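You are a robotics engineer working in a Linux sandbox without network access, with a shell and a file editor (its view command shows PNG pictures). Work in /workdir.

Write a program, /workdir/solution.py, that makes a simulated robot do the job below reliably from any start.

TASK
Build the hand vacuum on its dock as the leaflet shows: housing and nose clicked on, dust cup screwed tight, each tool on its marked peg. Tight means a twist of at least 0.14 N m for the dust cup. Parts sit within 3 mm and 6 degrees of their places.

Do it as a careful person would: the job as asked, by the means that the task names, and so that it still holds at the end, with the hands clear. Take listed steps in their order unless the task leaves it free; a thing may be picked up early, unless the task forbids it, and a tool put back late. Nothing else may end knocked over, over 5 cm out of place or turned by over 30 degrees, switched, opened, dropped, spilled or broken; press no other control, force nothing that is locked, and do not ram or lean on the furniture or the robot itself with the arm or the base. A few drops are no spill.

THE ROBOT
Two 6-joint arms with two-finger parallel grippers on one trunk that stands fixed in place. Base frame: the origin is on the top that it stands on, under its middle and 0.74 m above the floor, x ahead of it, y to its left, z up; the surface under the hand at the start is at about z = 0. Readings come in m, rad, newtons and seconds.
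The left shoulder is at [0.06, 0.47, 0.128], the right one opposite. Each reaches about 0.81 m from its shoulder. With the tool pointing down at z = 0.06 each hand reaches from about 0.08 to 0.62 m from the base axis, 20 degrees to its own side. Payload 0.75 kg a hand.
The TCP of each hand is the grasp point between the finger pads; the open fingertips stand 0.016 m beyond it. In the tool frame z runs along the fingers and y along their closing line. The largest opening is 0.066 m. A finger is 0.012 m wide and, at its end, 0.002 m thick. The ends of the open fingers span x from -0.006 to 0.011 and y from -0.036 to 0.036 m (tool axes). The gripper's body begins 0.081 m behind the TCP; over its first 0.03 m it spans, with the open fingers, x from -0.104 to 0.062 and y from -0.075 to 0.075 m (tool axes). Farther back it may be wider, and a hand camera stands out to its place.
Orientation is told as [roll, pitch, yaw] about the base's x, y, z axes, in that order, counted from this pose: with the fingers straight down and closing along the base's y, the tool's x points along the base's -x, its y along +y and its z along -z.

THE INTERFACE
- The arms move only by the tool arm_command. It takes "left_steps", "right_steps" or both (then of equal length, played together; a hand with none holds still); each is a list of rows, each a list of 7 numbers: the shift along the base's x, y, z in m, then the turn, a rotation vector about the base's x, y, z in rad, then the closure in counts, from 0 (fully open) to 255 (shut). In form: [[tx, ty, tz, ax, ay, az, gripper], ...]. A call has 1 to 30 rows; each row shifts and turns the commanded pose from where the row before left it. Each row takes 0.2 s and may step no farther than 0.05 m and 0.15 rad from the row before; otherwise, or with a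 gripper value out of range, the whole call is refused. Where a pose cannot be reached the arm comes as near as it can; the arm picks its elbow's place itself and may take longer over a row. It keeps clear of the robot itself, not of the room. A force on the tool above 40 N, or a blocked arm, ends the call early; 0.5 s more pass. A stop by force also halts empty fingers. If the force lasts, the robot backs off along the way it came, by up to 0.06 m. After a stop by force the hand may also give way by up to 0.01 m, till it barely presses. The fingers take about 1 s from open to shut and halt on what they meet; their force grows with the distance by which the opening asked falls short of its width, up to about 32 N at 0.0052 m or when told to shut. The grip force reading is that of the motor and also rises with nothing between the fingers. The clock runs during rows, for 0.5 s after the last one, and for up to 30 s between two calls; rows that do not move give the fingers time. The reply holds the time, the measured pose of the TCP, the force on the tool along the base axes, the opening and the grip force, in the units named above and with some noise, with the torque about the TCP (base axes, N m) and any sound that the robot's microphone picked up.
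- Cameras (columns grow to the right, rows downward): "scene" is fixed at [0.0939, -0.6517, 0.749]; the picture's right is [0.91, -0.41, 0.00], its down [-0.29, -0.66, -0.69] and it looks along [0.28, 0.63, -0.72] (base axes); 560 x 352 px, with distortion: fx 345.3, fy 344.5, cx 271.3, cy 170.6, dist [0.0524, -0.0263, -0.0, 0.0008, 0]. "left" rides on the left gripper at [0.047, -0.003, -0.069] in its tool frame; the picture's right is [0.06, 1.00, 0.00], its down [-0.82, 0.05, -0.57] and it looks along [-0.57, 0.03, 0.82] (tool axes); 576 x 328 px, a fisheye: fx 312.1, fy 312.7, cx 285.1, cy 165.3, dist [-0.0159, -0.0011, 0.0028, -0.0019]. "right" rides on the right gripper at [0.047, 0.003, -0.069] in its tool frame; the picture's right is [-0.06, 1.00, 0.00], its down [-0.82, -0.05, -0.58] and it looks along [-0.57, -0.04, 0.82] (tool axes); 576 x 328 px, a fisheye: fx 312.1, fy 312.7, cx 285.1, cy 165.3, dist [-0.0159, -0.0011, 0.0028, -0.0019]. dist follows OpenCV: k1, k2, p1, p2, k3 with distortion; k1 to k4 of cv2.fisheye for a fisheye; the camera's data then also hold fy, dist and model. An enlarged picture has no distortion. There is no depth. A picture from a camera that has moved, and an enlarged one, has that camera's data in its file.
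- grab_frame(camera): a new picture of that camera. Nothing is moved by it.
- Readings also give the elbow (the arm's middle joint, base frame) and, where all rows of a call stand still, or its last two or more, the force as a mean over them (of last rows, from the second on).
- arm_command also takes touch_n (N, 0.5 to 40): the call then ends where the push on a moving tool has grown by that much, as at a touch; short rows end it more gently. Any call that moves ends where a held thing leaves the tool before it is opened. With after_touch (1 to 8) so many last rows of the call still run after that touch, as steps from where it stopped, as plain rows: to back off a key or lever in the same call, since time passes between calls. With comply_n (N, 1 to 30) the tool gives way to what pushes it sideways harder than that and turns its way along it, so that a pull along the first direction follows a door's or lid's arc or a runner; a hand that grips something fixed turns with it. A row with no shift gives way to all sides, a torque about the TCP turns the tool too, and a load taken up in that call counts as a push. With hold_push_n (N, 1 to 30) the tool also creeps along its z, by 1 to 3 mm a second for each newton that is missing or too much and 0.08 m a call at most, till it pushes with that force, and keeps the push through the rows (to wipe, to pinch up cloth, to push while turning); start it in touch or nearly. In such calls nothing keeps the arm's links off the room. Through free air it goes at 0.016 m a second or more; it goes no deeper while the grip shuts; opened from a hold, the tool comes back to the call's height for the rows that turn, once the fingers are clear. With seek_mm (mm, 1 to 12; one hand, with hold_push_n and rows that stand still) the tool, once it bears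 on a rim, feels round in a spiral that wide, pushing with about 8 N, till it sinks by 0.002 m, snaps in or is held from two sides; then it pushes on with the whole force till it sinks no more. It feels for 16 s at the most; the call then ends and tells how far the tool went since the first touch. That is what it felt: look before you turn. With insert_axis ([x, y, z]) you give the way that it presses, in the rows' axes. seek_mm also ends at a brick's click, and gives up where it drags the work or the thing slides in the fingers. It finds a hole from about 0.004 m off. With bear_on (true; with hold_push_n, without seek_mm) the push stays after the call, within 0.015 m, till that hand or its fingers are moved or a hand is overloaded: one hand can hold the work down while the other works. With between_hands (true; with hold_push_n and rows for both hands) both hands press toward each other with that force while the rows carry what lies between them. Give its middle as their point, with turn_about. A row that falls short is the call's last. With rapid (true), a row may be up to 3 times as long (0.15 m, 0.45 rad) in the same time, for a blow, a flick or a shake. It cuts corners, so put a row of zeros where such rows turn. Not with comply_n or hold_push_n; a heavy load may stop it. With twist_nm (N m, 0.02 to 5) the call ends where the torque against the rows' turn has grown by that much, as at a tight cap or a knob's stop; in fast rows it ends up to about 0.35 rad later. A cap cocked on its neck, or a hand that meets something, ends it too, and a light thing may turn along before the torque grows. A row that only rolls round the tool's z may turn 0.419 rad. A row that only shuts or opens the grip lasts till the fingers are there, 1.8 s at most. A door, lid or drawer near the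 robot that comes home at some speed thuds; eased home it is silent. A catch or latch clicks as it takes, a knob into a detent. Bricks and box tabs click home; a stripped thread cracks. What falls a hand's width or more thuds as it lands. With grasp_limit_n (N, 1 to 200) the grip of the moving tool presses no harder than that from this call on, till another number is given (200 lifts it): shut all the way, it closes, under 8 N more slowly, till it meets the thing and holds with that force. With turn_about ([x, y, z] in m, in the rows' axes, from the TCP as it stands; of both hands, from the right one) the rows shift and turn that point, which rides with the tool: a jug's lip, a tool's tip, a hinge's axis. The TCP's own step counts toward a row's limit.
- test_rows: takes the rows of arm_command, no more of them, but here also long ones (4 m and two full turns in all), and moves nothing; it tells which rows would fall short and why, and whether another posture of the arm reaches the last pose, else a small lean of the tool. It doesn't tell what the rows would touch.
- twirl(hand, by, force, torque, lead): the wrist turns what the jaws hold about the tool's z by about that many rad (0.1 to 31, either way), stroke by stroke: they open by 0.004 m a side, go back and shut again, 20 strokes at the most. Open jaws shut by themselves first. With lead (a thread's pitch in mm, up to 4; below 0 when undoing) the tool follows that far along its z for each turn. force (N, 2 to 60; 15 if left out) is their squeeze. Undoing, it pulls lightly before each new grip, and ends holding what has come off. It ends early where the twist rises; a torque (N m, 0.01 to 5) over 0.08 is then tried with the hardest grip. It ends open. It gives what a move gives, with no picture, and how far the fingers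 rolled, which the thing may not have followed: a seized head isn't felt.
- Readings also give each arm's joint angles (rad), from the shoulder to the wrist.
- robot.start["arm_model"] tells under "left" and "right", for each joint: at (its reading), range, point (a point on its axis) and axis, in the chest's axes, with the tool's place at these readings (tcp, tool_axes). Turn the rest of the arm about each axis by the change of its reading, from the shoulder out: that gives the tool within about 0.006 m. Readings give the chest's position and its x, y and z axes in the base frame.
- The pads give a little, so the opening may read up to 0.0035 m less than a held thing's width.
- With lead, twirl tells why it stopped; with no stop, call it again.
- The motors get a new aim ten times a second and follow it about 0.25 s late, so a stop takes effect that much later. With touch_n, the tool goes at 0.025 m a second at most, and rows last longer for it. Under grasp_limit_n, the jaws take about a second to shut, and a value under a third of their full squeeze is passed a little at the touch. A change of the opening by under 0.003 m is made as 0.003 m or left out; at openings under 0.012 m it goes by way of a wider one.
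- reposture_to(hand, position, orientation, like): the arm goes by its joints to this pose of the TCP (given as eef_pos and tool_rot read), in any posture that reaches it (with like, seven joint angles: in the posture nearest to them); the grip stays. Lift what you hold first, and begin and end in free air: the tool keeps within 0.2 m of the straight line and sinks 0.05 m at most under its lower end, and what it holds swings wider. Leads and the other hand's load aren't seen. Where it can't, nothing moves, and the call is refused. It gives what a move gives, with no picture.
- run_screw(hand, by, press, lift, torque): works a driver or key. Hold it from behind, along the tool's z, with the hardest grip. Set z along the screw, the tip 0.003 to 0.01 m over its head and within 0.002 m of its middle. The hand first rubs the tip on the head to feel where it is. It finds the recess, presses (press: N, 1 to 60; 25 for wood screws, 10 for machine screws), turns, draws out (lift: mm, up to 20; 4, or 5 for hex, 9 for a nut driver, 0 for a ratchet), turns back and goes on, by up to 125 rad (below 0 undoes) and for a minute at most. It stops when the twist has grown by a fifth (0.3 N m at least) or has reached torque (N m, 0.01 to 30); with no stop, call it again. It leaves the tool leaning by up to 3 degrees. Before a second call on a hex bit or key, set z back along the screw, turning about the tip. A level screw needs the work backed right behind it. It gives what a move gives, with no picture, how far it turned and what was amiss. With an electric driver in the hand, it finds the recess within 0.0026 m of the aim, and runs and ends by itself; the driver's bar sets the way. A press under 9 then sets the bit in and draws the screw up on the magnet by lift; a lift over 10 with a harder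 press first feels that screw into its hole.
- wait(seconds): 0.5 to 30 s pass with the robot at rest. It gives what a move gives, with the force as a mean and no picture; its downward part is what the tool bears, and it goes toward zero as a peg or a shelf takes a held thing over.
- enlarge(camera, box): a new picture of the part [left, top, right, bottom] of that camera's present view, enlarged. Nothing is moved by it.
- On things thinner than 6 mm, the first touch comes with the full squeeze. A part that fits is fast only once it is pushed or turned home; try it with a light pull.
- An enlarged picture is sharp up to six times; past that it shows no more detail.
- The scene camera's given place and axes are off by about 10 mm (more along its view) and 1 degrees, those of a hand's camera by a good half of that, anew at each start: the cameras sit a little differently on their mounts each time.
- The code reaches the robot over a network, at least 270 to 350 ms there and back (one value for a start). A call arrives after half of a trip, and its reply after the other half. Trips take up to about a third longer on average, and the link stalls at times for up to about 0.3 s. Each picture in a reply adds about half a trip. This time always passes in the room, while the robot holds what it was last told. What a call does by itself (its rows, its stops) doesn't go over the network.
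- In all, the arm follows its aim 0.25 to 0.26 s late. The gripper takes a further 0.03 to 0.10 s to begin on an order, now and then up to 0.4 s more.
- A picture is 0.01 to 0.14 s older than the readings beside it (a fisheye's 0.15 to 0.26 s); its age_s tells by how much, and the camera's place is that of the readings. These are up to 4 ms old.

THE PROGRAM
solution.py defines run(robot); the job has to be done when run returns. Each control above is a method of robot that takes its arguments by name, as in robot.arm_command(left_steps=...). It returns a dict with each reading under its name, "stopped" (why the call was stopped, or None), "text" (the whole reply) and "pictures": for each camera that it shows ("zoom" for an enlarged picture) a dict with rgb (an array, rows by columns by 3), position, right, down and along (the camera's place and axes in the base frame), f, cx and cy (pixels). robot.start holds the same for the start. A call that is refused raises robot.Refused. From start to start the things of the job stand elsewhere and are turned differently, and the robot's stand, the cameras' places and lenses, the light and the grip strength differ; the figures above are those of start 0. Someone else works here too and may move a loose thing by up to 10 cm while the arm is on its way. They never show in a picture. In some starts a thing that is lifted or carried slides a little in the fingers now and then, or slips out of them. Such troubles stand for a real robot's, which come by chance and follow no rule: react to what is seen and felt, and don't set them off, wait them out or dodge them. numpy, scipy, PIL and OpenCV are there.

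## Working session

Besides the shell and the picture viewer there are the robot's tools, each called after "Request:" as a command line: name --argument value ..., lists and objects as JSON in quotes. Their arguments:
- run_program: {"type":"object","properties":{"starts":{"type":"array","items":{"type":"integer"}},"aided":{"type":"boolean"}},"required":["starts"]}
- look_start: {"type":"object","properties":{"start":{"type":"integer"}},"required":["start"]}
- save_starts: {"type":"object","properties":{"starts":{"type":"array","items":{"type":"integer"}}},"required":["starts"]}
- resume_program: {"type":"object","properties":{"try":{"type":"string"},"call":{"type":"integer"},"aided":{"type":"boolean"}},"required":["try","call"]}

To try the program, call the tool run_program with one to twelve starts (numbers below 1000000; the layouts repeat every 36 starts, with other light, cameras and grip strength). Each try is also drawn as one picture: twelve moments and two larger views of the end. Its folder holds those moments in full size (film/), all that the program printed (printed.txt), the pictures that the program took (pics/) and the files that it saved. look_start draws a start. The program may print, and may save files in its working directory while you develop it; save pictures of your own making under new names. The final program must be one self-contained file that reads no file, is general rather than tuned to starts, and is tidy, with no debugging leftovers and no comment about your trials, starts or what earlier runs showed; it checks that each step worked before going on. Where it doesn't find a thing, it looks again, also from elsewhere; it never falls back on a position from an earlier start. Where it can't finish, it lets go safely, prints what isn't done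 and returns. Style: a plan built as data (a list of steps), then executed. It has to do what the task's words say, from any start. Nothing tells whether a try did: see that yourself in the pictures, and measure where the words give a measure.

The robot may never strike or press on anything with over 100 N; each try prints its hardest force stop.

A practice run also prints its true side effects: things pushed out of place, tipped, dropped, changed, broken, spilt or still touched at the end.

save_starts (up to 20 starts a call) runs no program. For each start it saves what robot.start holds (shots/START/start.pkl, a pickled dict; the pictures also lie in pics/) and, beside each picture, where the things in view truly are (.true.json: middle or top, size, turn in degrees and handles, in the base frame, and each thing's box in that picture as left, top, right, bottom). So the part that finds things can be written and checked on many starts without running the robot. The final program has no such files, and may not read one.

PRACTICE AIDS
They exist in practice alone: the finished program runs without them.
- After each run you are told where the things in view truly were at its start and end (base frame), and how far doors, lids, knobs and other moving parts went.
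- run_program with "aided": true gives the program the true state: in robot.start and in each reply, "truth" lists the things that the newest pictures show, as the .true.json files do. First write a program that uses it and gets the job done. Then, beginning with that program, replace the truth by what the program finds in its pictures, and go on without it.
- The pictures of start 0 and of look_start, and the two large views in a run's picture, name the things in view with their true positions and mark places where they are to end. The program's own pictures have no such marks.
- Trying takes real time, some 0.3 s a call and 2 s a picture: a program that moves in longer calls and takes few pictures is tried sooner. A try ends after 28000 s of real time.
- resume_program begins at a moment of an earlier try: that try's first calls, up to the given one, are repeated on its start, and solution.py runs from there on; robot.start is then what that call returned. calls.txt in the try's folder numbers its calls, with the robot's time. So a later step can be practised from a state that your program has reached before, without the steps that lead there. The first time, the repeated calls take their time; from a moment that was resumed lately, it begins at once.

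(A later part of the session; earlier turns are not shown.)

```bash
cd /workdir; cat dev/hooks.py dev/dry.py dev/exp_a.py dev/quiet.py dev/fake.py; ls runs/017_start74
```

```text
"""development hooks (stripped from the final program)"""
import os; os.environ['OPENBLAS_NUM_THREADS']='1'
import pickle,time,cv2,numpy as np,traceback,sys
np.set_printoptions(precision=4,suppress=True,linewidth=200)
PLAIN={'t','text','stopped','pictures','chest position','chest axes','truth'}
class Dev:
    n=0; t=0; k=0; truth=None; file=None; echo=False; cell=None; cp=None; stop_at=None; strokes=14; cps=0; troubles=0; most=99
    def grip(s,stroke): return 20
    def call(s,cell,control,arguments,reply):
        s.n+=1; s.t=reply.get('t',s.t); s.cell=cell
        if reply.get('truth'): s.truth={t['name']:t for t in reply['truth']}
        extra={k:v for k,v in reply.items() if k not in PLAIN and not k.startswith(('left_','right_')) and 'joints allow' not in k and 'it has an f' not in k}
        if reply.get('stopped') or extra: log('  !!',control,reply.get('stopped'),str(extra)[:400])
        s.reply=reply
    def told(s,name):
        if s.truth and name in s.truth: log('      truth',s.truth[name])
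    def trouble(s):
        log('   at',[(f.name,f.lineno) for f in traceback.extract_tb(sys.exc_info()[2])]); s.troubles+=1
        if s.troubles>s.most: raise SystemError('too many troubles')
    def ending(s):
        import resource; log('peak MB',resource.getrusage(resource.RUSAGE_SELF).ru_maxrss//1024)
        if sys.exc_info()[0]: log(traceback.format_exc())
    def check(s,things):
        import json,glob
        T={}
        for f in glob.glob('/workdir/shots/%d/pics/*.true.json'%(s.start()%36)):
            d=json.load(open(f)); d=d if isinstance(d,list) else d.get('things',d); T.update({t['name']:t for t in d})
        o=[]
        for n,t in T.items():
            if n.split()[0] in ('hand','charging'): continue
            if n not in things: o.append(n+' MISSING'); continue
            c=things[n].shape.corners@things[n].pose[:3,:3].T+things[n].pose[:3,3]; e=np.linalg.norm((c.min(0)+c.max(0))/2-t['centre'])*1e3; a=np.degrees(np.arccos(np.clip(things[n].pose[2,2],-1,1)))-(t.get('tilt') or 0)
            if e>16 or (abs(a)>12 and 'foam' not in n): o.append('%s off %.0f mm %.0f deg'%(n,e,a))
        log('survey check',o)
    def checkpoint(s,job,step):
        tag=(step.action+' '+step.part).strip().replace(' ','_')
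        if os.path.exists('cp_%s.pkl'%tag): s.cps+=1; tag+='_%d'%s.cps
        arms=[{k:(v.name if k=='load' and v else tuple(v) if k=='grip' and v else v) for k,v in a.__dict__.items() if k!='cell'} for a in job.cell.arms]
        pickle.dump(dict(call=s.n,done=[(d.action,d.part) for d in job.done],things={k:t.pose for k,t in job.things.items() if isinstance(k,str)},arms=arms,heard=job.cell.heard,setbacks=job.cell.setbacks),open('cp_%s.pkl'%tag,'wb')); log('checkpoint',tag,'call',s.n)
        if s.stop_at==(step.action,step.part): raise KeyboardInterrupt('planned stop') if 0 else SystemError('planned stop')
    def restore(s,job,f,g):
        d=pickle.load(open(f,'rb')); shapes=dict(g['PARTS'],dock=g['DOCK'],board=g['BOARD'],leaflet=g['LEAFLET']); job.things.clear(); s.n=d['call']
        job.done={p for p in g['PLAN'] if (p.action,p.part) in d.get('done',[])}; job.cell.heard=d.get('heard',''); job.cell.setbacks=d.get('setbacks',0)
        job.things.update({k:g['Thing'](k,shapes[k],p) for k,p in d['things'].items()})
        for a,v in zip(job.cell.arms,d['arms']): a.__dict__.update(v); a.load=job.things.get(a.load); a.grip=a.grip and g['Grip'](*a.grip)
    def resume(s,job,g):
        if s.cp: s.restore(job,s.cp,g)
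    def start(s): return int(os.getcwd().split('start')[-1].split('_')[0])
dev=Dev()
def log(*a):
    if dev.echo: print(*a); return
    if dev.file is None: dev.file=open('log.txt','w')
    print('%4d %5.0f %4.0f'%(dev.n,dev.t,time.process_time()),*a,file=dev.file,flush=True)
def overlay(view,things,others=()):
    im=(255*(view.rgb[...,::-1]/255.)**0.7).astype(np.uint8).copy()
    for t in things:
        for u in view.trace(t,[*things,*others],spacing=8)[1]: cv2.circle(im,tuple(np.round(u*8).astype(int)),8,(0,0,255),-1,16,3)
    return im
def keep(tag,view,things=(),others=(),**more):
    if dev.echo: return
    dev.k+=1; name='v%03d_%s'%(dev.k,tag.replace(' ','_'))
    cell=view.arm.cell
    d=dict(png=cv2.imencode('.jpg',view.rgb,[1,98,cv2.IMWRITE_JPEG_SAMPLING_FACTOR,cv2.IMWRITE_JPEG_SAMPLING_FACTOR_444])[1],f=view.focal,c=view.centre,pose=view.pose,arm=view.arm.name,readings=view.readings,hands=[(b.name,b.pose,b.shape.members[0][0].members[0][1][1,3]*2) for b in view.blockers],
           things={t.name:t.pose for t in things},world={k:t.pose for k,t in cell.things.items()},truth=dev.truth,call=dev.n,**more)
    pickle.dump(d,open(name+'.pkl','wb')); cv2.imwrite(name+'.jpg',overlay(view,list(things),others),[1,80]); log('    kept',name)
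"""python3 dev/dry.py [starts]: the whole job with perfect eyes and arms; tests control flow and the planners"""
from data import *
import core,json,time,sys,traceback,os
class Fake:
    class Refused(Exception): pass
    def __init__(s,st): s.start=pickle.load(open(f'/workdir/shots/{st%36}/start.pkl','rb'))
    def wait(s,**k): return {}
def truth(st):
    T={}
    for f in glob.glob(f'/workdir/shots/{st%36}/pics/*.true.json'):
        d=json.load(open(f)); d=d if isinstance(d,list) else d.get('things',d); T.update({t['name']:t for t in d})
    return T
def world(st,rng):
    T=truth(st); b=T['hand vacuum board']['centre']; l=T.get('hand vacuum leaflet',{'centre':(0.61,-0.03)})['centre']; d=T['charging dock']
    W={'board':Thing('board',BOARD,pose((b[0],b[1],0))),'leaflet':Thing('leaflet',LEAFLET,pose((l[0],l[1],0))),'dock':Thing('dock',DOCK,pose((*d['centre'][:2],BOARD_TOP),about(2,d['yaw']*DEG)))}
    for n,sh in PARTS.items():
        if n not in T: continue
        t=T[n]; tilt=(t.get('tilt',0) or 0)*DEG
        R=about(2,rng.uniform(0,7))@about(1,tilt); c=sh.corners@R.T; W[n]=Thing(n,sh,pose(np.array(t['centre'])-(c.min(0)+c.max(0))/2,R))
    gt=pickle.load(open('/workdir/tmp/gt.pkl','rb')).get(f'/workdir/runs/010_start{st}',{})
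    for n,(p,s) in gt.items(): W[n]=Thing(n,PARTS[n],p)
    for n,sh in PARTS.items():
        while n not in W:
            t=resting(n,np.eye(3),np.r_[rng.uniform((0.2,-0.38),(0.46,0.38)),0],[W['board']])
            if min(o.shape.distance(local(o.pose,t.centre[None]))[0] for k,o in W.items() if k!='board')>0.05: W[n]=t
    return W
class V:
    def __init__(s,arm): s.pose=arm.pose@arm.mount; s.eye=s.pose[:3,3]
stats=dict(rows=0,pics=0)
def send(s,aims,hold=2,**o):
    stats['rows']+=len(aims)+hold+4
    if len(aims): s.cell.state[s.name+'_joint angles']=np.insert(aims[-1],2,0)
    s.cell.state[s.name+'_grip_width']=s.grip.width if s.grips and s.grip else WIDEST*(1-s.closure/255)
    if s.load: s.load.pose=s.pose@invert(s.grasp)
def aim_for(s,q,push=0):
    if push>15: s.cell.heard='snap'
    if push==4: s.cell.turns=getattr(s.cell,'turns',0)+1
    s.cell.state[s.name+'_moment']=[0,0,0.6*(push==4 and s.cell.turns>140)]
    return q
def picture(s,*a): stats['pics']+=1; return V(s)
Arm.send,Arm.aim_for,Arm.picture,Arm.reset_aim=send,aim_for,picture,lambda s:setattr(s,"aim_known",True)
core.locate=lambda *a,**k:0.5; core.search=lambda *a,**k:None; core.fit=lambda v,t,*a,**k:np.full((len(t),len(v)),0.5); core.certainty=lambda *a:0.7
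core.refine=lambda v,t,flat:Guess(t,50,0.7); core.explain=lambda *a:[]; core.keep=lambda *a,**k:None; dev.checkpoint=lambda *a:None; dev.strokes=1
if __name__=='__main__':
    starts=list(map(int,sys.argv[1:])) or range(36); out=[]
    def lg(*a):
        if len(starts)==1 and os.environ.get('V'): print(*a)
        a0=str(a[0]).strip()
        if a0=='=====' and a[1].action=='put': out.append(' '+a[1].part[:4]+':')
        if a0=='plan': out.append('%s%d%s'%(a[2][0],a[4],'(%.1f)'%a[1] if isinstance(a[5],str) else '>'))
        if a0=='grip': out.append('[%s%d %.1f]'%(a[2][0],a[3],a[4]))
        if a0=='stroke': out.append('[%s%d by %d %.1f]'%(a[1][0],a[3],a[5],a[7]))
        if a0.startswith('#'): out.append('<<%s>>'%a[1])
    core.log=lg; core.print=lambda *a:None
    if len(starts)>1: dev.trouble=lambda:None
    for st in starts:
        job=Job(Fake(st)); cell=job.cell; cell.state=dict(cell.state); out.clear(); t0=time.process_time(); stats.update(rows=0,pics=0)
        for a in cell.arms: cell.park(a)
        job.things.clear(); job.things.update(world(st,np.random.default_rng(st))); job.done=set(PLAN[:1])
        core.MOST_SETBACKS=3; job.carry_out(); job.clear_hands()
        print(st,''.join(out),'| left',len(job.left),'cpu %.0f s, robot %.0f s, %d pics'%(time.process_time()-t0,stats['rows']*0.2,stats['pics']),flush=True)

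dev.most = 5
exec(open('/workdir/dev/quiet.py').read())
import builtins
_said=[]
def print(*a): _said.append(' '.join(map(str,a)))
_run=run
def run(robot):
    try: _run(robot)
    except SystemError: pass
    left=[s[10:] for s in _said if s.startswith('Not done')]
    builtins.print('LEFT',len(left),left[:1],[s[9:70] if s.startswith('Set') else s for s in _said if not s.startswith(('Done','Not done'))])
from data import *
class FakeRobot:
    class Refused(Exception): pass
    def __init__(s,start): s.start=pickle.load(open(f'/workdir/shots/{start%36}/start.pkl','rb'))
def job_at(run,part):
    job=Job(FakeRobot(int(run.split('start')[1]))); dev.restore(job,f'/workdir/runs/{run}/cp_{part}.pkl',globals()); return job
def put(arm,readings): arm.cell.state[arm.name+'_joint angles']=np.insert(readings,2,0)
calls.txt
cp_click_motor_housing.pkl
cp_click_nose_cone.pkl
cp_put_battery_handle.pkl
cp_put_dust_cup.pkl
cp_put_dusting_brush.pkl
cp_put_fan_motor.pkl
cp_put_foam_filter.pkl
cp_put_mesh_shroud.pkl
cp_put_motor_housing.pkl
cp_put_nose_cone.pkl
cp_put_pleated_filter.pkl
cp_put_slot_nozzle.pkl
cp_put_wide_nozzle.pkl
cp_put_wide_nozzle_1.pkl
cp_put_wide_nozzle_2.pkl
cp_put_wide_nozzle_3.pkl
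cp_put_wide_nozzle_4.pkl
cp_put_wide_nozzle_5.pkl
cp_screw_dust_cup.pkl
cp_survey.pkl
film
film.png
log.txt
pics
printed.txt
solution.py
v001_fingers.jpg
v001_fingers.pkl
v002_fingers.jpg
v002_fingers.pkl
v003_raw.jpg
v003_raw.pkl
v004_raw.jpg
v004_raw.pkl
v005_raw.jpg
v005_raw.pkl
v006_raw.jpg
v006_raw.pkl
v007_raw.jpg
v007_raw.pkl
v008_raw.jpg
v008_raw.pkl
v009_dock.jpg
v009_dock.pkl
v010_dock.jpg
v010_dock.pkl
v011_dock.jpg
v011_dock.pkl
v012_dock.jpg
v012_dock.pkl
v013_raw.jpg
v013_raw.pkl
v014_raw.jpg
v014_raw.pkl
v015_raw.jpg
v015_raw.pkl
v016_raw.jpg
v016_raw.pkl
v017_raw.jpg
v017_raw.pkl
v018_raw.jpg
v018_raw.pkl
v019_dock.jpg
v019_dock.pkl
v020_dock.jpg
v020_dock.pkl
v021_dock.jpg
v021_dock.pkl
v022_dock.jpg
v022_dock.pkl
v023_dock.jpg
v023_dock.pkl
v024_look_battery_handle.jpg
v024_look_battery_handle.pkl
v025_look_battery_handle.jpg
v025_look_battery_handle.pkl
v026_take_battery_handle.jpg
v026_take_battery_handle.pkl
v027_hand_battery_handle.jpg
v027_hand_battery_handle.pkl
v028_hand_battery_handle.jpg
v028_hand_battery_handle.pkl
v029_own_battery_handle.jpg
v029_own_battery_handle.pkl
v030_side_battery_handle.jpg
v030_side_battery_handle.pkl
v031_hand_battery_handle.jpg
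v031_hand_battery_handle.pkl
v032_own_battery_handle.jpg
v032_own_battery_handle.pkl
v033_side_battery_handle.jpg
v033_side_battery_handle.pkl
v034_own_battery_handle.jpg
v034_own_battery_handle.pkl
v035_side_battery_handle.jpg
v035_side_battery_handle.pkl
v036_look_fan_motor.jpg
v036_look_fan_motor.pkl
v037_look_fan_motor.jpg
v037_look_fan_motor.pkl
v038_take_fan_motor.jpg
v038_take_fan_motor.pkl
v039_hand_fan_motor.jpg
v039_hand_fan_motor.pkl
v040_hand_fan_motor.jpg
v040_hand_fan_motor.pkl
v041_own_fan_motor.jpg
v041_own_fan_motor.pkl
v042_side_fan_motor.jpg
v042_side_fan_motor.pkl
v043_own_fan_motor.jpg
v043_own_fan_motor.pkl
v044_side_fan_motor.jpg
v044_side_fan_motor.pkl
v045_look_motor_housing.jpg
v045_look_motor_housing.pkl
v046_look_motor_housing.jpg
v046_look_motor_housing.pkl
v047_take_motor_housing.jpg
v047_take_motor_housing.pkl
v048_hand_motor_housing.jpg
v048_hand_motor_housing.pkl
v049_hand_motor_housing.jpg
v049_hand_motor_housing.pkl
v050_own_motor_housing.jpg
v050_own_motor_housing.pkl
v051_side_motor_housing.jpg
v051_side_motor_housing.pkl
v052_own_motor_housing.jpg
v052_own_motor_housing.pkl
v053_side_motor_housing.jpg
v053_side_motor_housing.pkl
v054_take_motor_housing.jpg
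v054_take_motor_housing.pkl
v055_look_foam_filter.jpg
v055_look_foam_filter.pkl
v056_look_foam_filter.jpg
v056_look_foam_filter.pkl
v057_take_foam_filter.jpg
v057_take_foam_filter.pkl
v058_hand_foam_filter.jpg
v058_hand_foam_filter.pkl
v059_hand_foam_filter.jpg
v059_hand_foam_filter.pkl
v060_own_foam_filter.jpg
v060_own_foam_filter.pkl
v061_side_foam_filter.jpg
v061_side_foam_filter.pkl
v062_hand_foam_filter.jpg
v062_hand_foam_filter.pkl
v063_own_foam_filter.jpg
v063_own_foam_filter.pkl
v064_side_foam_filter.jpg
v064_side_foam_filter.pkl
v065_hand_foam_filter.jpg
v065_hand_foam_filter.pkl
v066_own_foam_filter.jpg
v066_own_foam_filter.pkl
v067_side_foam_filter.jpg
v067_side_foam_filter.pkl
v068_own_foam_filter.jpg
v068_own_foam_filter.pkl
v069_side_foam_filter.jpg
v069_side_foam_filter.pkl
v070_look_pleated_filter.jpg
v070_look_pleated_filter.pkl
v071_look_pleated_filter.jpg
v071_look_pleated_filter.pkl
v072_take_pleated_filter.jpg
v072_take_pleated_filter.pkl
v073_hand_pleated_filter.jpg
v073_hand_pleated_filter.pkl
v074_hand_pleated_filter.jpg
v074_hand_pleated_filter.pkl
v075_own_pleated_filter.jpg
v075_own_pleated_filter.pkl
v076_side_pleated_filter.jpg
v076_side_pleated_filter.pkl
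v077_own_pleated_filter.jpg
v077_own_pleated_filter.pkl
v078_side_pleated_filter.jpg
v078_side_pleated_filter.pkl
v079_look_mesh_shroud.jpg
v079_look_mesh_shroud.pkl
v080_look_mesh_shroud.jpg
v080_look_mesh_shroud.pkl
v081_round.jpg
v081_round.pkl
v082_round.jpg
v082_round.pkl
v083_look_mesh_shroud.jpg
v083_look_mesh_shroud.pkl
v084_look_mesh_shroud.jpg
v084_look_mesh_shroud.pkl
v085_take_mesh_shroud.jpg
v085_take_mesh_shroud.pkl
v086_hand_mesh_shroud.jpg
v086_hand_mesh_shroud.pkl
v087_hand_mesh_shroud.jpg
v087_hand_mesh_shroud.pkl
v088_own_mesh_shroud.jpg
v088_own_mesh_shroud.pkl
v089_side_mesh_shroud.jpg
v089_side_mesh_shroud.pkl
v090_own_mesh_shroud.jpg
v090_own_mesh_shroud.pkl
v091_side_mesh_shroud.jpg
v091_side_mesh_shroud.pkl
v092_look_dust_cup.jpg
v092_look_dust_cup.pkl
v093_look_dust_cup.jpg
v093_look_dust_cup.pkl
v094_take_dust_cup.jpg
v094_take_dust_cup.pkl
v095_hand_dust_cup.jpg
v095_hand_dust_cup.pkl
v096_hand_dust_cup.jpg
v096_hand_dust_cup.pkl
v097_own_dust_cup.jpg
v097_own_dust_cup.pkl
v098_side_dust_cup.jpg
v098_side_dust_cup.pkl
v099_own_dust_cup.jpg
v099_own_dust_cup.pkl
v100_side_dust_cup.jpg
v100_side_dust_cup.pkl
v101_take_motor_housing.jpg
v101_take_motor_housing.pkl
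v102_take_dust_cup.jpg
v102_take_dust_cup.pkl
v103_own_dust_cup.jpg
v103_own_dust_cup.pkl
v104_side_dust_cup.jpg
v104_side_dust_cup.pkl
v105_look_nose_cone.jpg
v105_look_nose_cone.pkl
v106_look_nose_cone.jpg
v106_look_nose_cone.pkl
v107_take_nose_cone.jpg
v107_take_nose_cone.pkl
v108_hand_nose_cone.jpg
v108_hand_nose_cone.pkl
v109_hand_nose_cone.jpg
v109_hand_nose_cone.pkl
v110_own_nose_cone.jpg
v110_own_nose_cone.pkl
v111_side_nose_cone.jpg
v111_side_nose_cone.pkl
v112_own_nose_cone.jpg
v112_own_nose_cone.pkl
v113_side_nose_cone.jpg
v113_side_nose_cone.pkl
v114_take_nose_cone.jpg
v114_take_nose_cone.pkl
v115_look_slot_nozzle.jpg
v115_look_slot_nozzle.pkl
v116_look_slot_nozzle.jpg
v116_look_slot_nozzle.pkl
v117_take_slot_nozzle.jpg
v117_take_slot_nozzle.pkl
v118_hand_slot_nozzle.jpg
v118_hand_slot_nozzle.pkl
v119_hand_slot_nozzle.jpg
v119_hand_slot_nozzle.pkl
v120_own_slot_nozzle.jpg
v120_own_slot_nozzle.pkl
v121_side_slot_nozzle.jpg
v121_side_slot_nozzle.pkl
v122_own_slot_nozzle.jpg
v122_own_slot_nozzle.pkl
v123_side_slot_nozzle.jpg
v123_side_slot_nozzle.pkl
v124_look_dusting_brush.jpg
v124_look_dusting_brush.pkl
v125_look_dusting_brush.jpg
v125_look_dusting_brush.pkl
v126_take_dusting_brush.jpg
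v126_take_dusting_brush.pkl
v127_hand_dusting_brush.jpg
v127_hand_dusting_brush.pkl
v128_hand_dusting_brush.jpg
v128_hand_dusting_brush.pkl
v129_own_dusting_brush.jpg
v129_own_dusting_brush.pkl
v130_side_dusting_brush.jpg
v130_side_dusting_brush.pkl
v131_own_dusting_brush.jpg
v131_own_dusting_brush.pkl
v132_side_dusting_brush.jpg
v132_side_dusting_brush.pkl
v133_look_wide_nozzle.jpg
v133_look_wide_nozzle.pkl
v134_look_wide_nozzle.jpg
v134_look_wide_nozzle.pkl
v135_take_wide_nozzle.jpg
v135_take_wide_nozzle.pkl
v136_hand_wide_nozzle.jpg
v136_hand_wide_nozzle.pkl
v137_hand_wide_nozzle.jpg
v137_hand_wide_nozzle.pkl
v138_look_wide_nozzle.jpg
v138_look_wide_nozzle.pkl
v139_look_wide_nozzle.jpg
v139_look_wide_nozzle.pkl
v140_take_wide_nozzle.jpg
v140_take_wide_nozzle.pkl
v141_hand_wide_nozzle.jpg
v141_hand_wide_nozzle.pkl
v142_hand_wide_nozzle.jpg
v142_hand_wide_nozzle.pkl
v143_look_wide_nozzle.jpg
v143_look_wide_nozzle.pkl
v144_look_wide_nozzle.jpg
v144_look_wide_nozzle.pkl
v145_take_wide_nozzle.jpg
v145_take_wide_nozzle.pkl
v146_hand_wide_nozzle.jpg
v146_hand_wide_nozzle.pkl
v147_hand_wide_nozzle.jpg
v147_hand_wide_nozzle.pkl
v148_look_wide_nozzle.jpg
v148_look_wide_nozzle.pkl
v149_look_wide_nozzle.jpg
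v149_look_wide_nozzle.pkl
v150_take_wide_nozzle.jpg
v150_take_wide_nozzle.pkl
v151_hand_wide_nozzle.jpg
v151_hand_wide_nozzle.pkl
v152_hand_wide_nozzle.jpg
v152_hand_wide_nozzle.pkl
v153_dock_again.jpg
v153_dock_again.pkl
v154_dock_again.jpg
v154_dock_again.pkl
v155_own_dusting_brush.jpg
v155_own_dusting_brush.pkl
v156_side_dusting_brush.jpg
v156_side_dusting_brush.pkl
v157_own_slot_nozzle.jpg
v157_own_slot_nozzle.pkl
v158_side_slot_nozzle.jpg
v158_side_slot_nozzle.pkl
v159_own_nose_cone.jpg
v159_own_nose_cone.pkl
v160_side_nose_cone.jpg
v160_side_nose_cone.pkl
v161_look_wide_nozzle.jpg
v161_look_wide_nozzle.pkl
v162_look_wide_nozzle.jpg
v162_look_wide_nozzle.pkl
v163_take_wide_nozzle.jpg
v163_take_wide_nozzle.pkl
v164_hand_wide_nozzle.jpg
v164_hand_wide_nozzle.pkl
v165_hand_wide_nozzle.jpg
v165_hand_wide_nozzle.pkl
v166_look_wide_nozzle.jpg
v166_look_wide_nozzle.pkl
v167_look_wide_nozzle.jpg
v167_look_wide_nozzle.pkl
v168_take_wide_nozzle.jpg
v168_take_wide_nozzle.pkl
v169_hand_wide_nozzle.jpg
v169_hand_wide_nozzle.pkl
v170_hand_wide_nozzle.jpg
v170_hand_wide_nozzle.pkl
v171_look_wide_nozzle.jpg
v171_look_wide_nozzle.pkl
v172_look_wide_nozzle.jpg
v172_look_wide_nozzle.pkl
v173_take_wide_nozzle.jpg
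v173_take_wide_nozzle.pkl
v174_hand_wide_nozzle.jpg
v174_hand_wide_nozzle.pkl
v175_hand_wide_nozzle.jpg
v175_hand_wide_nozzle.pkl
v176_look_wide_nozzle.jpg
v176_look_wide_nozzle.pkl
v177_look_wide_nozzle.jpg
v177_look_wide_nozzle.pkl
v178_take_wide_nozzle.jpg
v178_take_wide_nozzle.pkl
v179_hand_wide_nozzle.jpg
v179_hand_wide_nozzle.pkl
v180_hand_wide_nozzle.jpg
v180_hand_wide_nozzle.pkl
v181_dock_again.jpg
v181_dock_again.pkl
v182_dock_again.jpg
v182_dock_again.pkl
v183_own_dusting_brush.jpg
v183_own_dusting_brush.pkl
v184_side_dusting_brush.jpg
v184_side_dusting_brush.pkl
v185_own_slot_nozzle.jpg
v185_own_slot_nozzle.pkl
v186_side_slot_nozzle.jpg
v186_side_slot_nozzle.pkl
v187_own_nose_cone.jpg
v187_own_nose_cone.pkl
v188_side_nose_cone.jpg
v188_side_nose_cone.pkl
v189_look_wide_nozzle.jpg
v189_look_wide_nozzle.pkl
v190_look_wide_nozzle.jpg
v190_look_wide_nozzle.pkl
v191_take_wide_nozzle.jpg
v191_take_wide_nozzle.pkl
v192_hand_wide_nozzle.jpg
v192_hand_wide_nozzle.pkl
v193_hand_wide_nozzle.jpg
v193_hand_wide_nozzle.pkl
v194_look_wide_nozzle.jpg
v194_look_wide_nozzle.pkl
v195_look_wide_nozzle.jpg
v195_look_wide_nozzle.pkl
v196_take_wide_nozzle.jpg
v196_take_wide_nozzle.pkl
v197_hand_wide_nozzle.jpg
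v197_hand_wide_nozzle.pkl
v198_hand_wide_nozzle.jpg
v198_hand_wide_nozzle.pkl
v199_look_wide_nozzle.jpg
v199_look_wide_nozzle.pkl
v200_look_wide_nozzle.jpg
v200_look_wide_nozzle.pkl
v201_take_wide_nozzle.jpg
v201_take_wide_nozzle.pkl
v202_hand_wide_nozzle.jpg
v202_hand_wide_nozzle.pkl
v203_hand_wide_nozzle.jpg
v203_hand_wide_nozzle.pkl
v204_look_wide_nozzle.jpg
v204_look_wide_nozzle.pkl
v205_look_wide_nozzle.jpg
v205_look_wide_nozzle.pkl
v206_take_wide_nozzle.jpg
v206_take_wide_nozzle.pkl
v207_hand_wide_nozzle.jpg
v207_hand_wide_nozzle.pkl
v208_hand_wide_nozzle.jpg
v208_hand_wide_nozzle.pkl
v209_dock_again.jpg
v209_dock_again.pkl
v210_dock_again.jpg
v210_dock_again.pkl
v211_own_dusting_brush.jpg
v211_own_dusting_brush.pkl
v212_side_dusting_brush.jpg
v212_side_dusting_brush.pkl
v213_own_slot_nozzle.jpg
v213_own_slot_nozzle.pkl
v214_side_slot_nozzle.jpg
v214_side_slot_nozzle.pkl
v215_own_nose_cone.jpg
v215_own_nose_cone.pkl
v216_side_nose_cone.jpg
v216_side_nose_cone.pkl
v217_look_wide_nozzle.jpg
v217_look_wide_nozzle.pkl
v218_look_wide_nozzle.jpg
v218_look_wide_nozzle.pkl
v219_take_wide_nozzle.jpg
v219_take_wide_nozzle.pkl
v220_hand_wide_nozzle.jpg
v220_hand_wide_nozzle.pkl
v221_hand_wide_nozzle.jpg
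v221_hand_wide_nozzle.pkl
v222_look_wide_nozzle.jpg
v222_look_wide_nozzle.pkl
v223_look_wide_nozzle.jpg
v223_look_wide_nozzle.pkl
v224_take_wide_nozzle.jpg
v224_take_wide_nozzle.pkl
v225_hand_wide_nozzle.jpg
v225_hand_wide_nozzle.pkl
v226_hand_wide_nozzle.jpg
v226_hand_wide_nozzle.pkl
v227_look_wide_nozzle.jpg
v227_look_wide_nozzle.pkl
v228_look_wide_nozzle.jpg
v228_look_wide_nozzle.pkl
v229_take_wide_nozzle.jpg
v229_take_wide_nozzle.pkl
v230_hand_wide_nozzle.jpg
v230_hand_wide_nozzle.pkl
v231_hand_wide_nozzle.jpg
v231_hand_wide_nozzle.pkl
v232_look_wide_nozzle.jpg
v232_look_wide_nozzle.pkl
v233_look_wide_nozzle.jpg
v233_look_wide_nozzle.pkl
v234_take_wide_nozzle.jpg
v234_take_wide_nozzle.pkl
v235_hand_wide_nozzle.jpg
v235_hand_wide_nozzle.pkl
v236_hand_wide_nozzle.jpg
v236_hand_wide_nozzle.pkl
v237_dock_again.jpg
v237_dock_again.pkl
v238_dock_again.jpg
v238_dock_again.pkl
v239_own_dusting_brush.jpg
v239_own_dusting_brush.pkl
v240_side_dusting_brush.jpg
v240_side_dusting_brush.pkl
v241_own_slot_nozzle.jpg
v241_own_slot_nozzle.pkl
v242_side_slot_nozzle.jpg
v242_side_slot_nozzle.pkl
v243_own_nose_cone.jpg
v243_own_nose_cone.pkl
v244_side_nose_cone.jpg
v244_side_nose_cone.pkl
v245_look_wide_nozzle.jpg
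v245_look_wide_nozzle.pkl
v246_look_wide_nozzle.jpg
v246_look_wide_nozzle.pkl
v247_take_wide_nozzle.jpg
v247_take_wide_nozzle.pkl
v248_hand_wide_nozzle.jpg
v248_hand_wide_nozzle.pkl
v249_hand_wide_nozzle.jpg
v249_hand_wide_nozzle.pkl
v250_look_wide_nozzle.jpg
v250_look_wide_nozzle.pkl
v251_look_wide_nozzle.jpg
v251_look_wide_nozzle.pkl
v252_take_wide_nozzle.jpg
v252_take_wide_nozzle.pkl
v253_hand_wide_nozzle.jpg
v253_hand_wide_nozzle.pkl
v254_hand_wide_nozzle.jpg
v254_hand_wide_nozzle.pkl
v255_look_wide_nozzle.jpg
v255_look_wide_nozzle.pkl
v256_look_wide_nozzle.jpg
v256_look_wide_nozzle.pkl
v257_take_wide_nozzle.jpg
v257_take_wide_nozzle.pkl
v258_hand_wide_nozzle.jpg
v258_hand_wide_nozzle.pkl
v259_hand_wide_nozzle.jpg
v259_hand_wide_nozzle.pkl
v260_look_wide_nozzle.jpg
v260_look_wide_nozzle.pkl
v261_look_wide_nozzle.jpg
v261_look_wide_nozzle.pkl
v262_take_wide_nozzle.jpg
v262_take_wide_nozzle.pkl
v263_hand_wide_nozzle.jpg
v263_hand_wide_nozzle.pkl
v264_hand_wide_nozzle.jpg
v264_hand_wide_nozzle.pkl
v265_dock_again.jpg
v265_dock_again.pkl
v266_dock_again.jpg
v266_dock_again.pkl
v267_own_dusting_brush.jpg
v267_own_dusting_brush.pkl
v268_side_dusting_brush.jpg
v268_side_dusting_brush.pkl
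v269_own_slot_nozzle.jpg
v269_own_slot_nozzle.pkl
v270_side_slot_nozzle.jpg
v270_side_slot_nozzle.pkl
v271_own_nose_cone.jpg
v271_own_nose_cone.pkl
v272_side_nose_cone.jpg
v272_side_nose_cone.pkl
v273_look_wide_nozzle.jpg
v273_look_wide_nozzle.pkl
v274_look_wide_nozzle.jpg
v274_look_wide_nozzle.pkl
v275_take_wide_nozzle.jpg
v275_take_wide_nozzle.pkl
v276_hand_wide_nozzle.jpg
v276_hand_wide_nozzle.pkl
v277_hand_wide_nozzle.jpg
v277_hand_wide_nozzle.pkl
v278_look_wide_nozzle.jpg
v278_look_wide_nozzle.pkl
v279_look_wide_nozzle.jpg
v279_look_wide_nozzle.pkl
v280_take_wide_nozzle.jpg
v280_take_wide_nozzle.pkl
v281_hand_wide_nozzle.jpg
v281_hand_wide_nozzle.pkl
v282_hand_wide_nozzle.jpg
v282_hand_wide_nozzle.pkl
v283_look_wide_nozzle.jpg
v283_look_wide_nozzle.pkl
v284_look_wide_nozzle.jpg
v284_look_wide_nozzle.pkl
v285_take_wide_nozzle.jpg
v285_take_wide_nozzle.pkl
```

```bash
cd /workdir; grep -v "follow\|kept\|checkpoint\|  spot" runs/017_start74/log.txt | awk '/wide nozzle on the dock/{f=1} f' | cut -c1-220 | head -150
```

```text
 478   970  152 ===== put the wide nozzle on the dock
 483   984  154 look wide nozzle [('wide', 43, 0.9, 100), ('wide', 43, 0.9, 100), ('wide', 43, 0.89, 99), ('wide', 20, 0.42, 100), ('wide', 18, 0.39, 100), ('wide', 17, 0.38, 100)]
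 483   984  154   fit [[0.46 0.45]] [ 0.5373 -0.3579  0.0119] 99.4
 483   984  155 plan 25.79 right tilt 105 [ 0.4114 -0.36    0.029 ]
 486   992  156 reach wide nozzle right score 0.44 share 0.88 [ 0.5 -0.6  0.6  0.2 -0.4  0.1]
 488   997  156      settle [ 0.5  1.3 -0.9  0.3 -0.6 -0.1]
 489   998  156      settle [ 0.8  0.2 -0.9 -0.1 -0.7 -0.1]
 490  1000  156   shut 0.0248 for 0.026000000000000002 32.1
 492  1002  156   in hand 0.41 moved [-0.7  0.1  0.4 -0.4 -0.3 -0.9] width 0.0248
 492  1002  156   over 0.45
 495  1007  157   in hand 0.39 moved [ 0.  -0.  -0.1  0.1  0.1  0.1] width 0.0248
 496  1010  157     sink 4.5 off [-1.  -1.8  5.4  0.2  0.6 -0.2] [ 0.31  0.16  0.6  -0.03  0.04  0.01]
 497  1012  157     sink -6.0 off [-2.2 -1.7  0.4 -0.4  0.7  0.9] [-6.93 -1.68 15.02 -0.08  0.14 -0.01]
 504  1023  158 look wide nozzle [('wide', 42, 0.86, 98), ('wide', 41, 0.85, 100), ('wide', 41, 0.84, 100), ('wide', 22, 0.45, 100), ('wide', 22, 0.45, 100), ('wide', 18, 0.39, 100)]
 504  1023  158   fit [[0.48 0.47]] [ 0.4366 -0.3631  0.0239] 99.7
 504  1023  159 plan 25.8 right tilt 105 [ 0.4114 -0.36    0.029 ]
 507  1030  159 reach wide nozzle right score 0.44 share 0.8 [ 0.8  0.8  0.7 -0.3 -0.5  0.3]
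 509  1034  160      settle [ 0.4  1.8 -0.2  0.4 -0.7 -0.2]
 510  1036  160      settle [ 1.6  0.9 -0.1  0.1 -1.  -0.2]
 511  1038  160      settle [ 1.6  0.9 -0.1  0.1 -1.  -0.2]
 512  1039  160   shut 0.0248 for 0.026000000000000002 33.2
 514  1041  160   in hand 0.4 moved [-1.7  0.1 -0.4 -0.1 -0.9 -0.5] width 0.0248
 514  1041  160   over 0.51
 517  1045  160   in hand 0.4 moved [ 0.   0.  -0.1 -0.   0.1 -0. ] width 0.0248
 518  1048  160     sink 4.5 off [ 2.  -1.3  4.1  0.2  0.3  0. ] [ 0.32 -0.14  0.7  -0.01  0.05  0.03]
 519  1050  160     sink -6.0 off [ 1.8 -0.5 -0.   0.3  0.1  0.1] [-5.09 -1.76 16.62 -0.07  0.16  0.02]
 526  1061  161 look wide nozzle [('wide', 38, 0.78, 100), ('wide', 38, 0.78, 100), ('wide', 37, 0.76, 100), ('wide', 18, 0.37, 100), ('wide', 18, 0.37, 100), ('wide', 16, 0.33, 100)]
 526  1061  161   fit [[0.46 0.48]] [ 0.4423 -0.3607  0.0249] 99.3
 526  1061  162 plan 25.68 right tilt 105 [ 0.4114 -0.36    0.029 ]
 529  1068  163 reach wide nozzle right score 0.43 share 0.85 [-0.9 -0.2 -0.4 -0.2  0.   0.2]
 531  1073  163      settle [ 0.6  0.5 -0.6  0.2 -0.6 -0.5]
 532  1074  163   shut 0.0248 for 0.026000000000000002 33.0
 534  1076  163   in hand 0.41 moved [-1.5  0.1 -0.8 -0.3 -1.  -0.5] width 0.0248
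 534  1076  163   over 0.59
 537  1080  164   in hand 0.4 moved [ 0.   0.  -0.1 -0.   0.2  0. ] width 0.0248
 538  1083  164     sink 4.5 off [-1.3 -2.4  4.4  0.   0.8  0.2] [ 0.12  0.    0.91 -0.03  0.04  0.03]
 539  1085  164     sink -6.0 off [-1.1 -1.9  0.6 -0.2  0.5  0.4] [-7.54 -1.74 16.05 -0.06  0.15  0.02]
 546  1096  164 look wide nozzle [('wide', 43, 0.88, 98), ('wide', 42, 0.88, 100), ('wide', 42, 0.87, 100), ('wide', 23, 0.46, 100), ('wide', 23, 0.46, 100), ('wide', 18, 0.39, 100)]
 546  1096  165   fit [[0.48 0.46]] [ 0.4387 -0.3648  0.025 ] 99.5
 546  1096  166 plan 25.67 right tilt 105 [ 0.4114 -0.36    0.029 ]
 549  1103  166 reach wide nozzle right score 0.42 share 0.8 [-0.6  0.7  0.2 -0.4 -0.2  0.4]
 551  1107  166      settle [ 0.3  1.8 -0.1  0.2 -0.7  0. ]
 552  1109  166      settle [ 2.2  1.6  0.   0.1 -1.3 -0. ]
 553  1111  166      settle [ 0.5  0.  -0.6 -0.4 -0.9 -0.1]
 554  1112  166   shut 0.0248 for 0.026000000000000002 33.0
 556  1114  166   in hand 0.4 moved [-1.   0.   0.4  0.7 -1.  -0.6] width 0.0248
 556  1114  166   over 0.43
 559  1119  167   in hand 0.4 moved [ 0.   0.   0.  -0.1 -0.1 -0.1] width 0.0248
 560  1121  167     sink 4.5 off [ 0.9 -0.6  4.9  0.1  0.1  0.5] [ 0.51  0.28  1.   -0.05  0.05  0.02]
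 561  1123  167     sink -6.0 off [ 1.7 -0.9  0.3  0.2 -0.2  0.4] [-5.35 -1.53 16.43 -0.1   0.19  0.06]
 564  1128  167 ##### TROUBLE no grip on the wide nozzle suits its place
 564  1128  167    at [('carry_out', 2029), ('put', 2151)]
 568  1135  168 dock again [[0.56 0.57]] [ 1.1  0.3 -1.6  0.1 -0.1 -0. ]
 572  1145  169   compare [[0.41, 0.36], [0.54, 0.6]] base moved [ 0.2 -0.5  1.1] lean 0.3
 572  1145  169    error [ 0.1 -0.5  0.1] lean 0.1 yaw 0.2
 576  1155  170   compare [[0.51, 0.45], [0.52, 0.54]] base moved [-0.8  1.3 -0.3] lean 0.4
 576  1155  170    error [ 0.7 -0.5  0.1] lean 0.3 yaw -0.4
 580  1163  171   compare [[0.49, 0.57], [0.4, 0.4]] base moved [-0.4 -1.   1.4] lean 0.1
 580  1163  171    error [ 0.  -0.   0.1] lean 0.1 yaw -0.0
 580  1163  171 ===== put the wide nozzle on the dock
 584  1174  172 look wide nozzle [('wide', 39, 0.8, 99), ('wide', 39, 0.79, 99), ('wide', 38, 0.79, 101), ('wide', 18, 0.38, 95), ('wide', 18, 0.39, 88), ('wide', 13, 0.25, 101)]
 584  1174  173   fit [[0.45 0.47]] [ 0.4428 -0.3616  0.0244] 99.5
 584  1174  174 plan 25.95 right tilt 105 [ 0.4543 -0.3847  0.029 ]
 587  1180  174 reach wide nozzle right score 0.43 share 0.83 [ 0.5 -0.1  0.9 -0.2 -0.4  0.2]
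 589  1185  174      settle [ 0.9  1.3 -1.5  0.2 -0.6 -0.1]
 590  1187  174      settle [ 1.   1.7 -0.7  0.1 -0.7 -0.2]
 591  1188  174      settle [ 1.   1.4 -0.7 -0.  -0.8 -0.1]
 592  1190  174   shut 0.0248 for 0.026000000000000002 32.9
 594  1192  174   in hand 0.4 moved [-0.7  0.1  1.3 -1.6 -0.9 -0.3] width 0.0248
 594  1192  174   over 0.51
 597  1200  174   in hand 0.37 moved [ 0.  -0.   0.  -0.5  0.3  0.2] width 0.0248
 598  1202  174     sink 4.5 off [-0.1 -1.6  4.2 -0.5 -0.2  0.3] [ 0.11 -0.04  0.63 -0.04  0.04  0.02]
 599  1204  175     sink -6.0 off [ 0.6 -2.1  0.6 -0.4 -0.4  0.3] [-4.57 -1.63 13.34 -0.03  0.17  0.06]
 606  1217  175 look wide nozzle [('wide', 39, 0.78, 97), ('wide', 39, 0.78, 100), ('wide', 38, 0.78, 100), ('wide', 16, 0.32, 100), ('wide', 15, 0.3, 100), ('wide', 13, 0.26, 100)]
 606  1217  175   fit [[0.5  0.47]] [ 0.4407 -0.3616  0.0249] 99.2
 606  1217  176 plan 25.71 right tilt 105 [ 0.4543 -0.3847  0.029 ]
 609  1226  177 reach wide nozzle right score 0.44 share 0.93 [ 0.7  0.5  0.1 -0.2  0.1 -0.4]
 611  1231  177      settle [0.  3.3 0.5 0.  0.  0.2]
 612  1232  177      settle [-0.6  2.8  0.5  0.1  0.3  0. ]
 613  1234  177      settle [ 0.2  0.1  0.3 -0.7  0.   0.5]
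 614  1235  177   shut 0.0248 for 0.026000000000000002 32.4
 616  1238  177   in hand 0.42 moved [-0.3 -0.1  0.1  0.2 -0.  -0.1] width 0.0248
 616  1238  177   over 0.68
 619  1242  177   in hand 0.38 moved [ 0.   0.  -0.1 -0.2  0.2 -0. ] width 0.0248
 620  1245  177     sink 4.5 off [-0.5 -0.9  4.3 -0.4  0.1 -0. ] [ 0.54  0.1   0.7  -0.04  0.03  0.05]
 621  1246  177     sink -6.0 off [ 0.6 -1.1  1.  -0.2 -0.4 -0.1] [-4.3  -1.85 12.36  0.    0.17  0.05]
 628  1259  178 look wide nozzle [('wide', 36, 0.71, 100), ('wide', 36, 0.71, 100), ('wide', 35, 0.7, 100), ('wide', 15, 0.33, 100), ('wide', 15, 0.33, 100), ('wide', 10, 0.22, 100)]
 628  1259  178   fit [[0.48 0.44]] [ 0.4415 -0.361   0.0255] 99.4
 628  1259  179 plan 25.64 right tilt 105 [ 0.4543 -0.3847  0.029 ]
 631  1265  179 reach wide nozzle right score 0.53 share 0.3 [-1.1  0.1 -1.8  1.4  0.6 -0. ]
 633  1269  179      settle [ 0.2  1.5 -0.7 -0.2 -0.6 -0.2]
 634  1271  179      settle [ 0.   2.  -2.2 -0.1 -0.7 -0.6]
 635  1273  179      settle [-1.   2.1 -2.2 -0.  -0.5 -0.4]
 636  1274  179   shut 0.0248 for 0.026000000000000002 33.4
 638  1276  180   in hand 0.59 moved [ 2.2 -0.1  1.6 -1.7 -1.4 -0.3] width 0.0248
 638  1276  180   over 0.62
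 641  1280  180   in hand 0.52 moved [-0.5 -0.2  0.7 -1.  -1.  -0.4] width 0.0248
 642  1283  180     sink 4.5 off [ 0.1 -2.3  3.4  0.2  0.2  0.6] [-1.65 -0.28  0.43 -0.01  0.05  0.02]
 643  1284  180     sink -6.0 off [ 0.9 -2.3 -1.7  0.1  0.   0.3] [-1.56 -0.99 11.41  0.09  0.2   0.06]
 650  1302  181 look wide nozzle [('wide', 42, 0.85, 97), ('wide', 41, 0.83, 100), ('wide', 41, 0.82, 100), ('wide', 15, 0.31, 100), ('wide', 15, 0.3, 100), ('wide', 12, 0.28, 100)]
 650  1302  181   fit [[0.48 0.45]] [ 0.4388 -0.3627  0.0245] 99.0
 650  1302  182 plan 25.87 right tilt 90 [ 0.4257 -0.3353  0.029 ]
 653  1307  183 reach wide nozzle right score 0.6 share 0.47 [ 0.7 -0.6 -1.1 -0.7 -0.3  0. ]
 655  1312  183      settle [ 1.1  1.4 -0.  -0.2 -0.6 -0.2]
 656  1314  183      settle [ 1.3  1.5 -0.  -0.2 -0.7 -0.2]
 657  1315  183      settle [ 1.   2.1 -0.2 -0.  -0.6 -0.3]
 658  1316  183   shut 0.0248 for 0.026000000000000002 32.8
 660  1319  183   in hand 0.61 moved [ 2.5  0.1 -1.  -0.8  0.7  0.7] width 0.0248
 660  1319  183   over 0.74
 664  1330  183   in hand 0.42 moved [ 0.3 -0.  -0.3  0.   0.1 -0.1] width 0.0248
 665  1333  183     sink 4.5 off [-0.8 -2.   4.1 -0.   0.2 -0.4] [ 0.14  0.23  0.65 -0.01  0.   -0.01]
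 666  1335  183     sink -6.0 off [-0.2 -2.1  1.2  0.2  0.4 -0.8] [-5.5  -1.86 10.77 -0.16  0.11 -0.06]
 669  1339  183 ##### TROUBLE no grip on the wide nozzle suits its place
 669  1339  183    at [('carry_out', 2029), ('put', 2151)]
 673  1347  184 dock again [[0.55 0.56]] [ 0.5  0.2 -1.2 -0.1  0.3  0.1]
 677  1356  186   compare [[0.41, 0.34], [0.55, 0.59]] base moved [ 0.3 -0.1  0.2] lean 0.2
 677  1356  186    error [ 0.1 -0.4  0.2] lean 0.2 yaw 0.2
 681  1365  187   compare [[0.58, 0.38], [0.53, 0.5]] base moved [-1.4  0.1 -0.2] lean 0.0
 681  1365  187    error [ 0.8 -0.4 -0.1] lean 0.3 yaw -2.1
 685  1373  189   compare [[0.52, 0.5], [0.37, 0.43]] base moved [-0.1  0.9  0.8] lean 0.3
 685  1373  189    error [ 0. -0.  0.] lean 0.2 yaw -0.0
 685  1373  189 ===== put the wide nozzle on the dock
 689  1386  190 look wide nozzle [('wide', 46, 0.91, 100), ('wide', 46, 0.91, 99), ('wide', 46, 0.91, 100), ('wide', 18, 0.4, 100), ('wide', 18, 0.4, 100), ('wide', 17, 0.36, 100)]
 689  1386  190   fit [[0.44 0.37]] [ 0.4393 -0.3611  0.0246] 99.5
 689  1386  192 plan 25.97 right tilt 105 [ 0.4257 -0.3353  0.029 ]
 692  1393  192 reach wide nozzle right score 0.62 share 0.68 [ 0.1 -0.8 -0.4 -0.5  0.1 -0.1]
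 694  1398  192      settle [ 1.8  3.1 -0.7  0.5 -0.3 -0.1]
 695  1399  192      settle [-0.6  2.3 -0.6  0.   0.3 -0.1]
 696  1401  192      settle [-0.5  0.1  0.2 -0.7  0.5  0.3]
 697  1402  192   shut 0.0248 for 0.026000000000000002 33.2
 699  1404  193   in hand 0.58 moved [ 1.2  0.1 -0.2 -0.2  0.9  0.6] width 0.0248
 699  1404  193   over 0.93
 702  1408  193   in hand 0.54 moved [-0.2 -0.   0.3  0.6 -0.6  0.1] width 0.0248
 703  1411  193     sink 4.5 off [-0.8 -3.3  4.2  0.   0.2 -0.3] [-0.92 -0.55  0.4   0.02  0.04  0.05]
 704  1413  193     sink -6.0 off [ 0.7 -3.2  0.3 -0.3  0.   0.1] [-3.12 -1.41  8.46 -0.15  0.07 -0.03]
 711  1428  194 look wide nozzle [('wide', 46, 0.88, 100), ('wide', 46, 0.91, 99), ('wide', 45, 0.91, 100), ('wide', 19, 0.4, 100), ('wide', 19, 0.39, 100), ('wide', 16, 0.34, 100)]
 711  1428  194   fit [[0.45 0.46]] [ 0.4405 -0.3644  0.024 ] 99.5
 711  1428  195 plan 25.94 right tilt 105 [ 0.4543 -0.3353  0.029 ]
 714  1434  195 reach wide nozzle right score 0.6 share 0.68 [ 0.4 -0.1 -0.3 -0.6  0.1  0.1]
 716  1438  195      settle [-0.5  2.9 -1.2  0.4  0.2 -0.2]
 717  1440  195      settle [-0.2  2.3 -1.1  0.2  0.1 -0.1]
 718  1442  195      settle [-0.7 -0.  -0.9 -0.5  0.3  0.2]
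 719  1443  195   shut 0.0252 for 0.026000000000000002 32.9
 721  1445  196   in hand 0.59 moved [ 0.1 -0.1 -0.4  0.3 -0.1 -0.3] width 0.0252
 721  1445  196   over 0.69
 724  1451  196   in hand 0.55 moved [-0.2 -0.1  0.3 -0.8 -0.3 -0.3] width 0.0252
 725  1454  196     sink 4.5 off [-0.9 -4.6  4.5 -0.5  0.3  0.1] [ 0.91 -0.11  0.63  0.    0.01  0.03]
 726  1456  196     sink -6.0 off [-1.  -4.6 -0.5 -0.6  0.7  0.1] [-3.4  -1.36  8.36 -0.08  0.12 -0.03]
 733  1468  197 look wide nozzle [('wide', 35, 0.69, 100), ('wide', 34, 0.68, 100), ('wide', 34, 0.68, 100), ('wide', 9, 0.18, 100), ('wide', 8, 0.18, 100), ('wide', 7, 0.15, 100)]
 733  1468  197   fit [[0.47 0.48]] [ 0.4384 -0.3666  0.0247] 99.1
```

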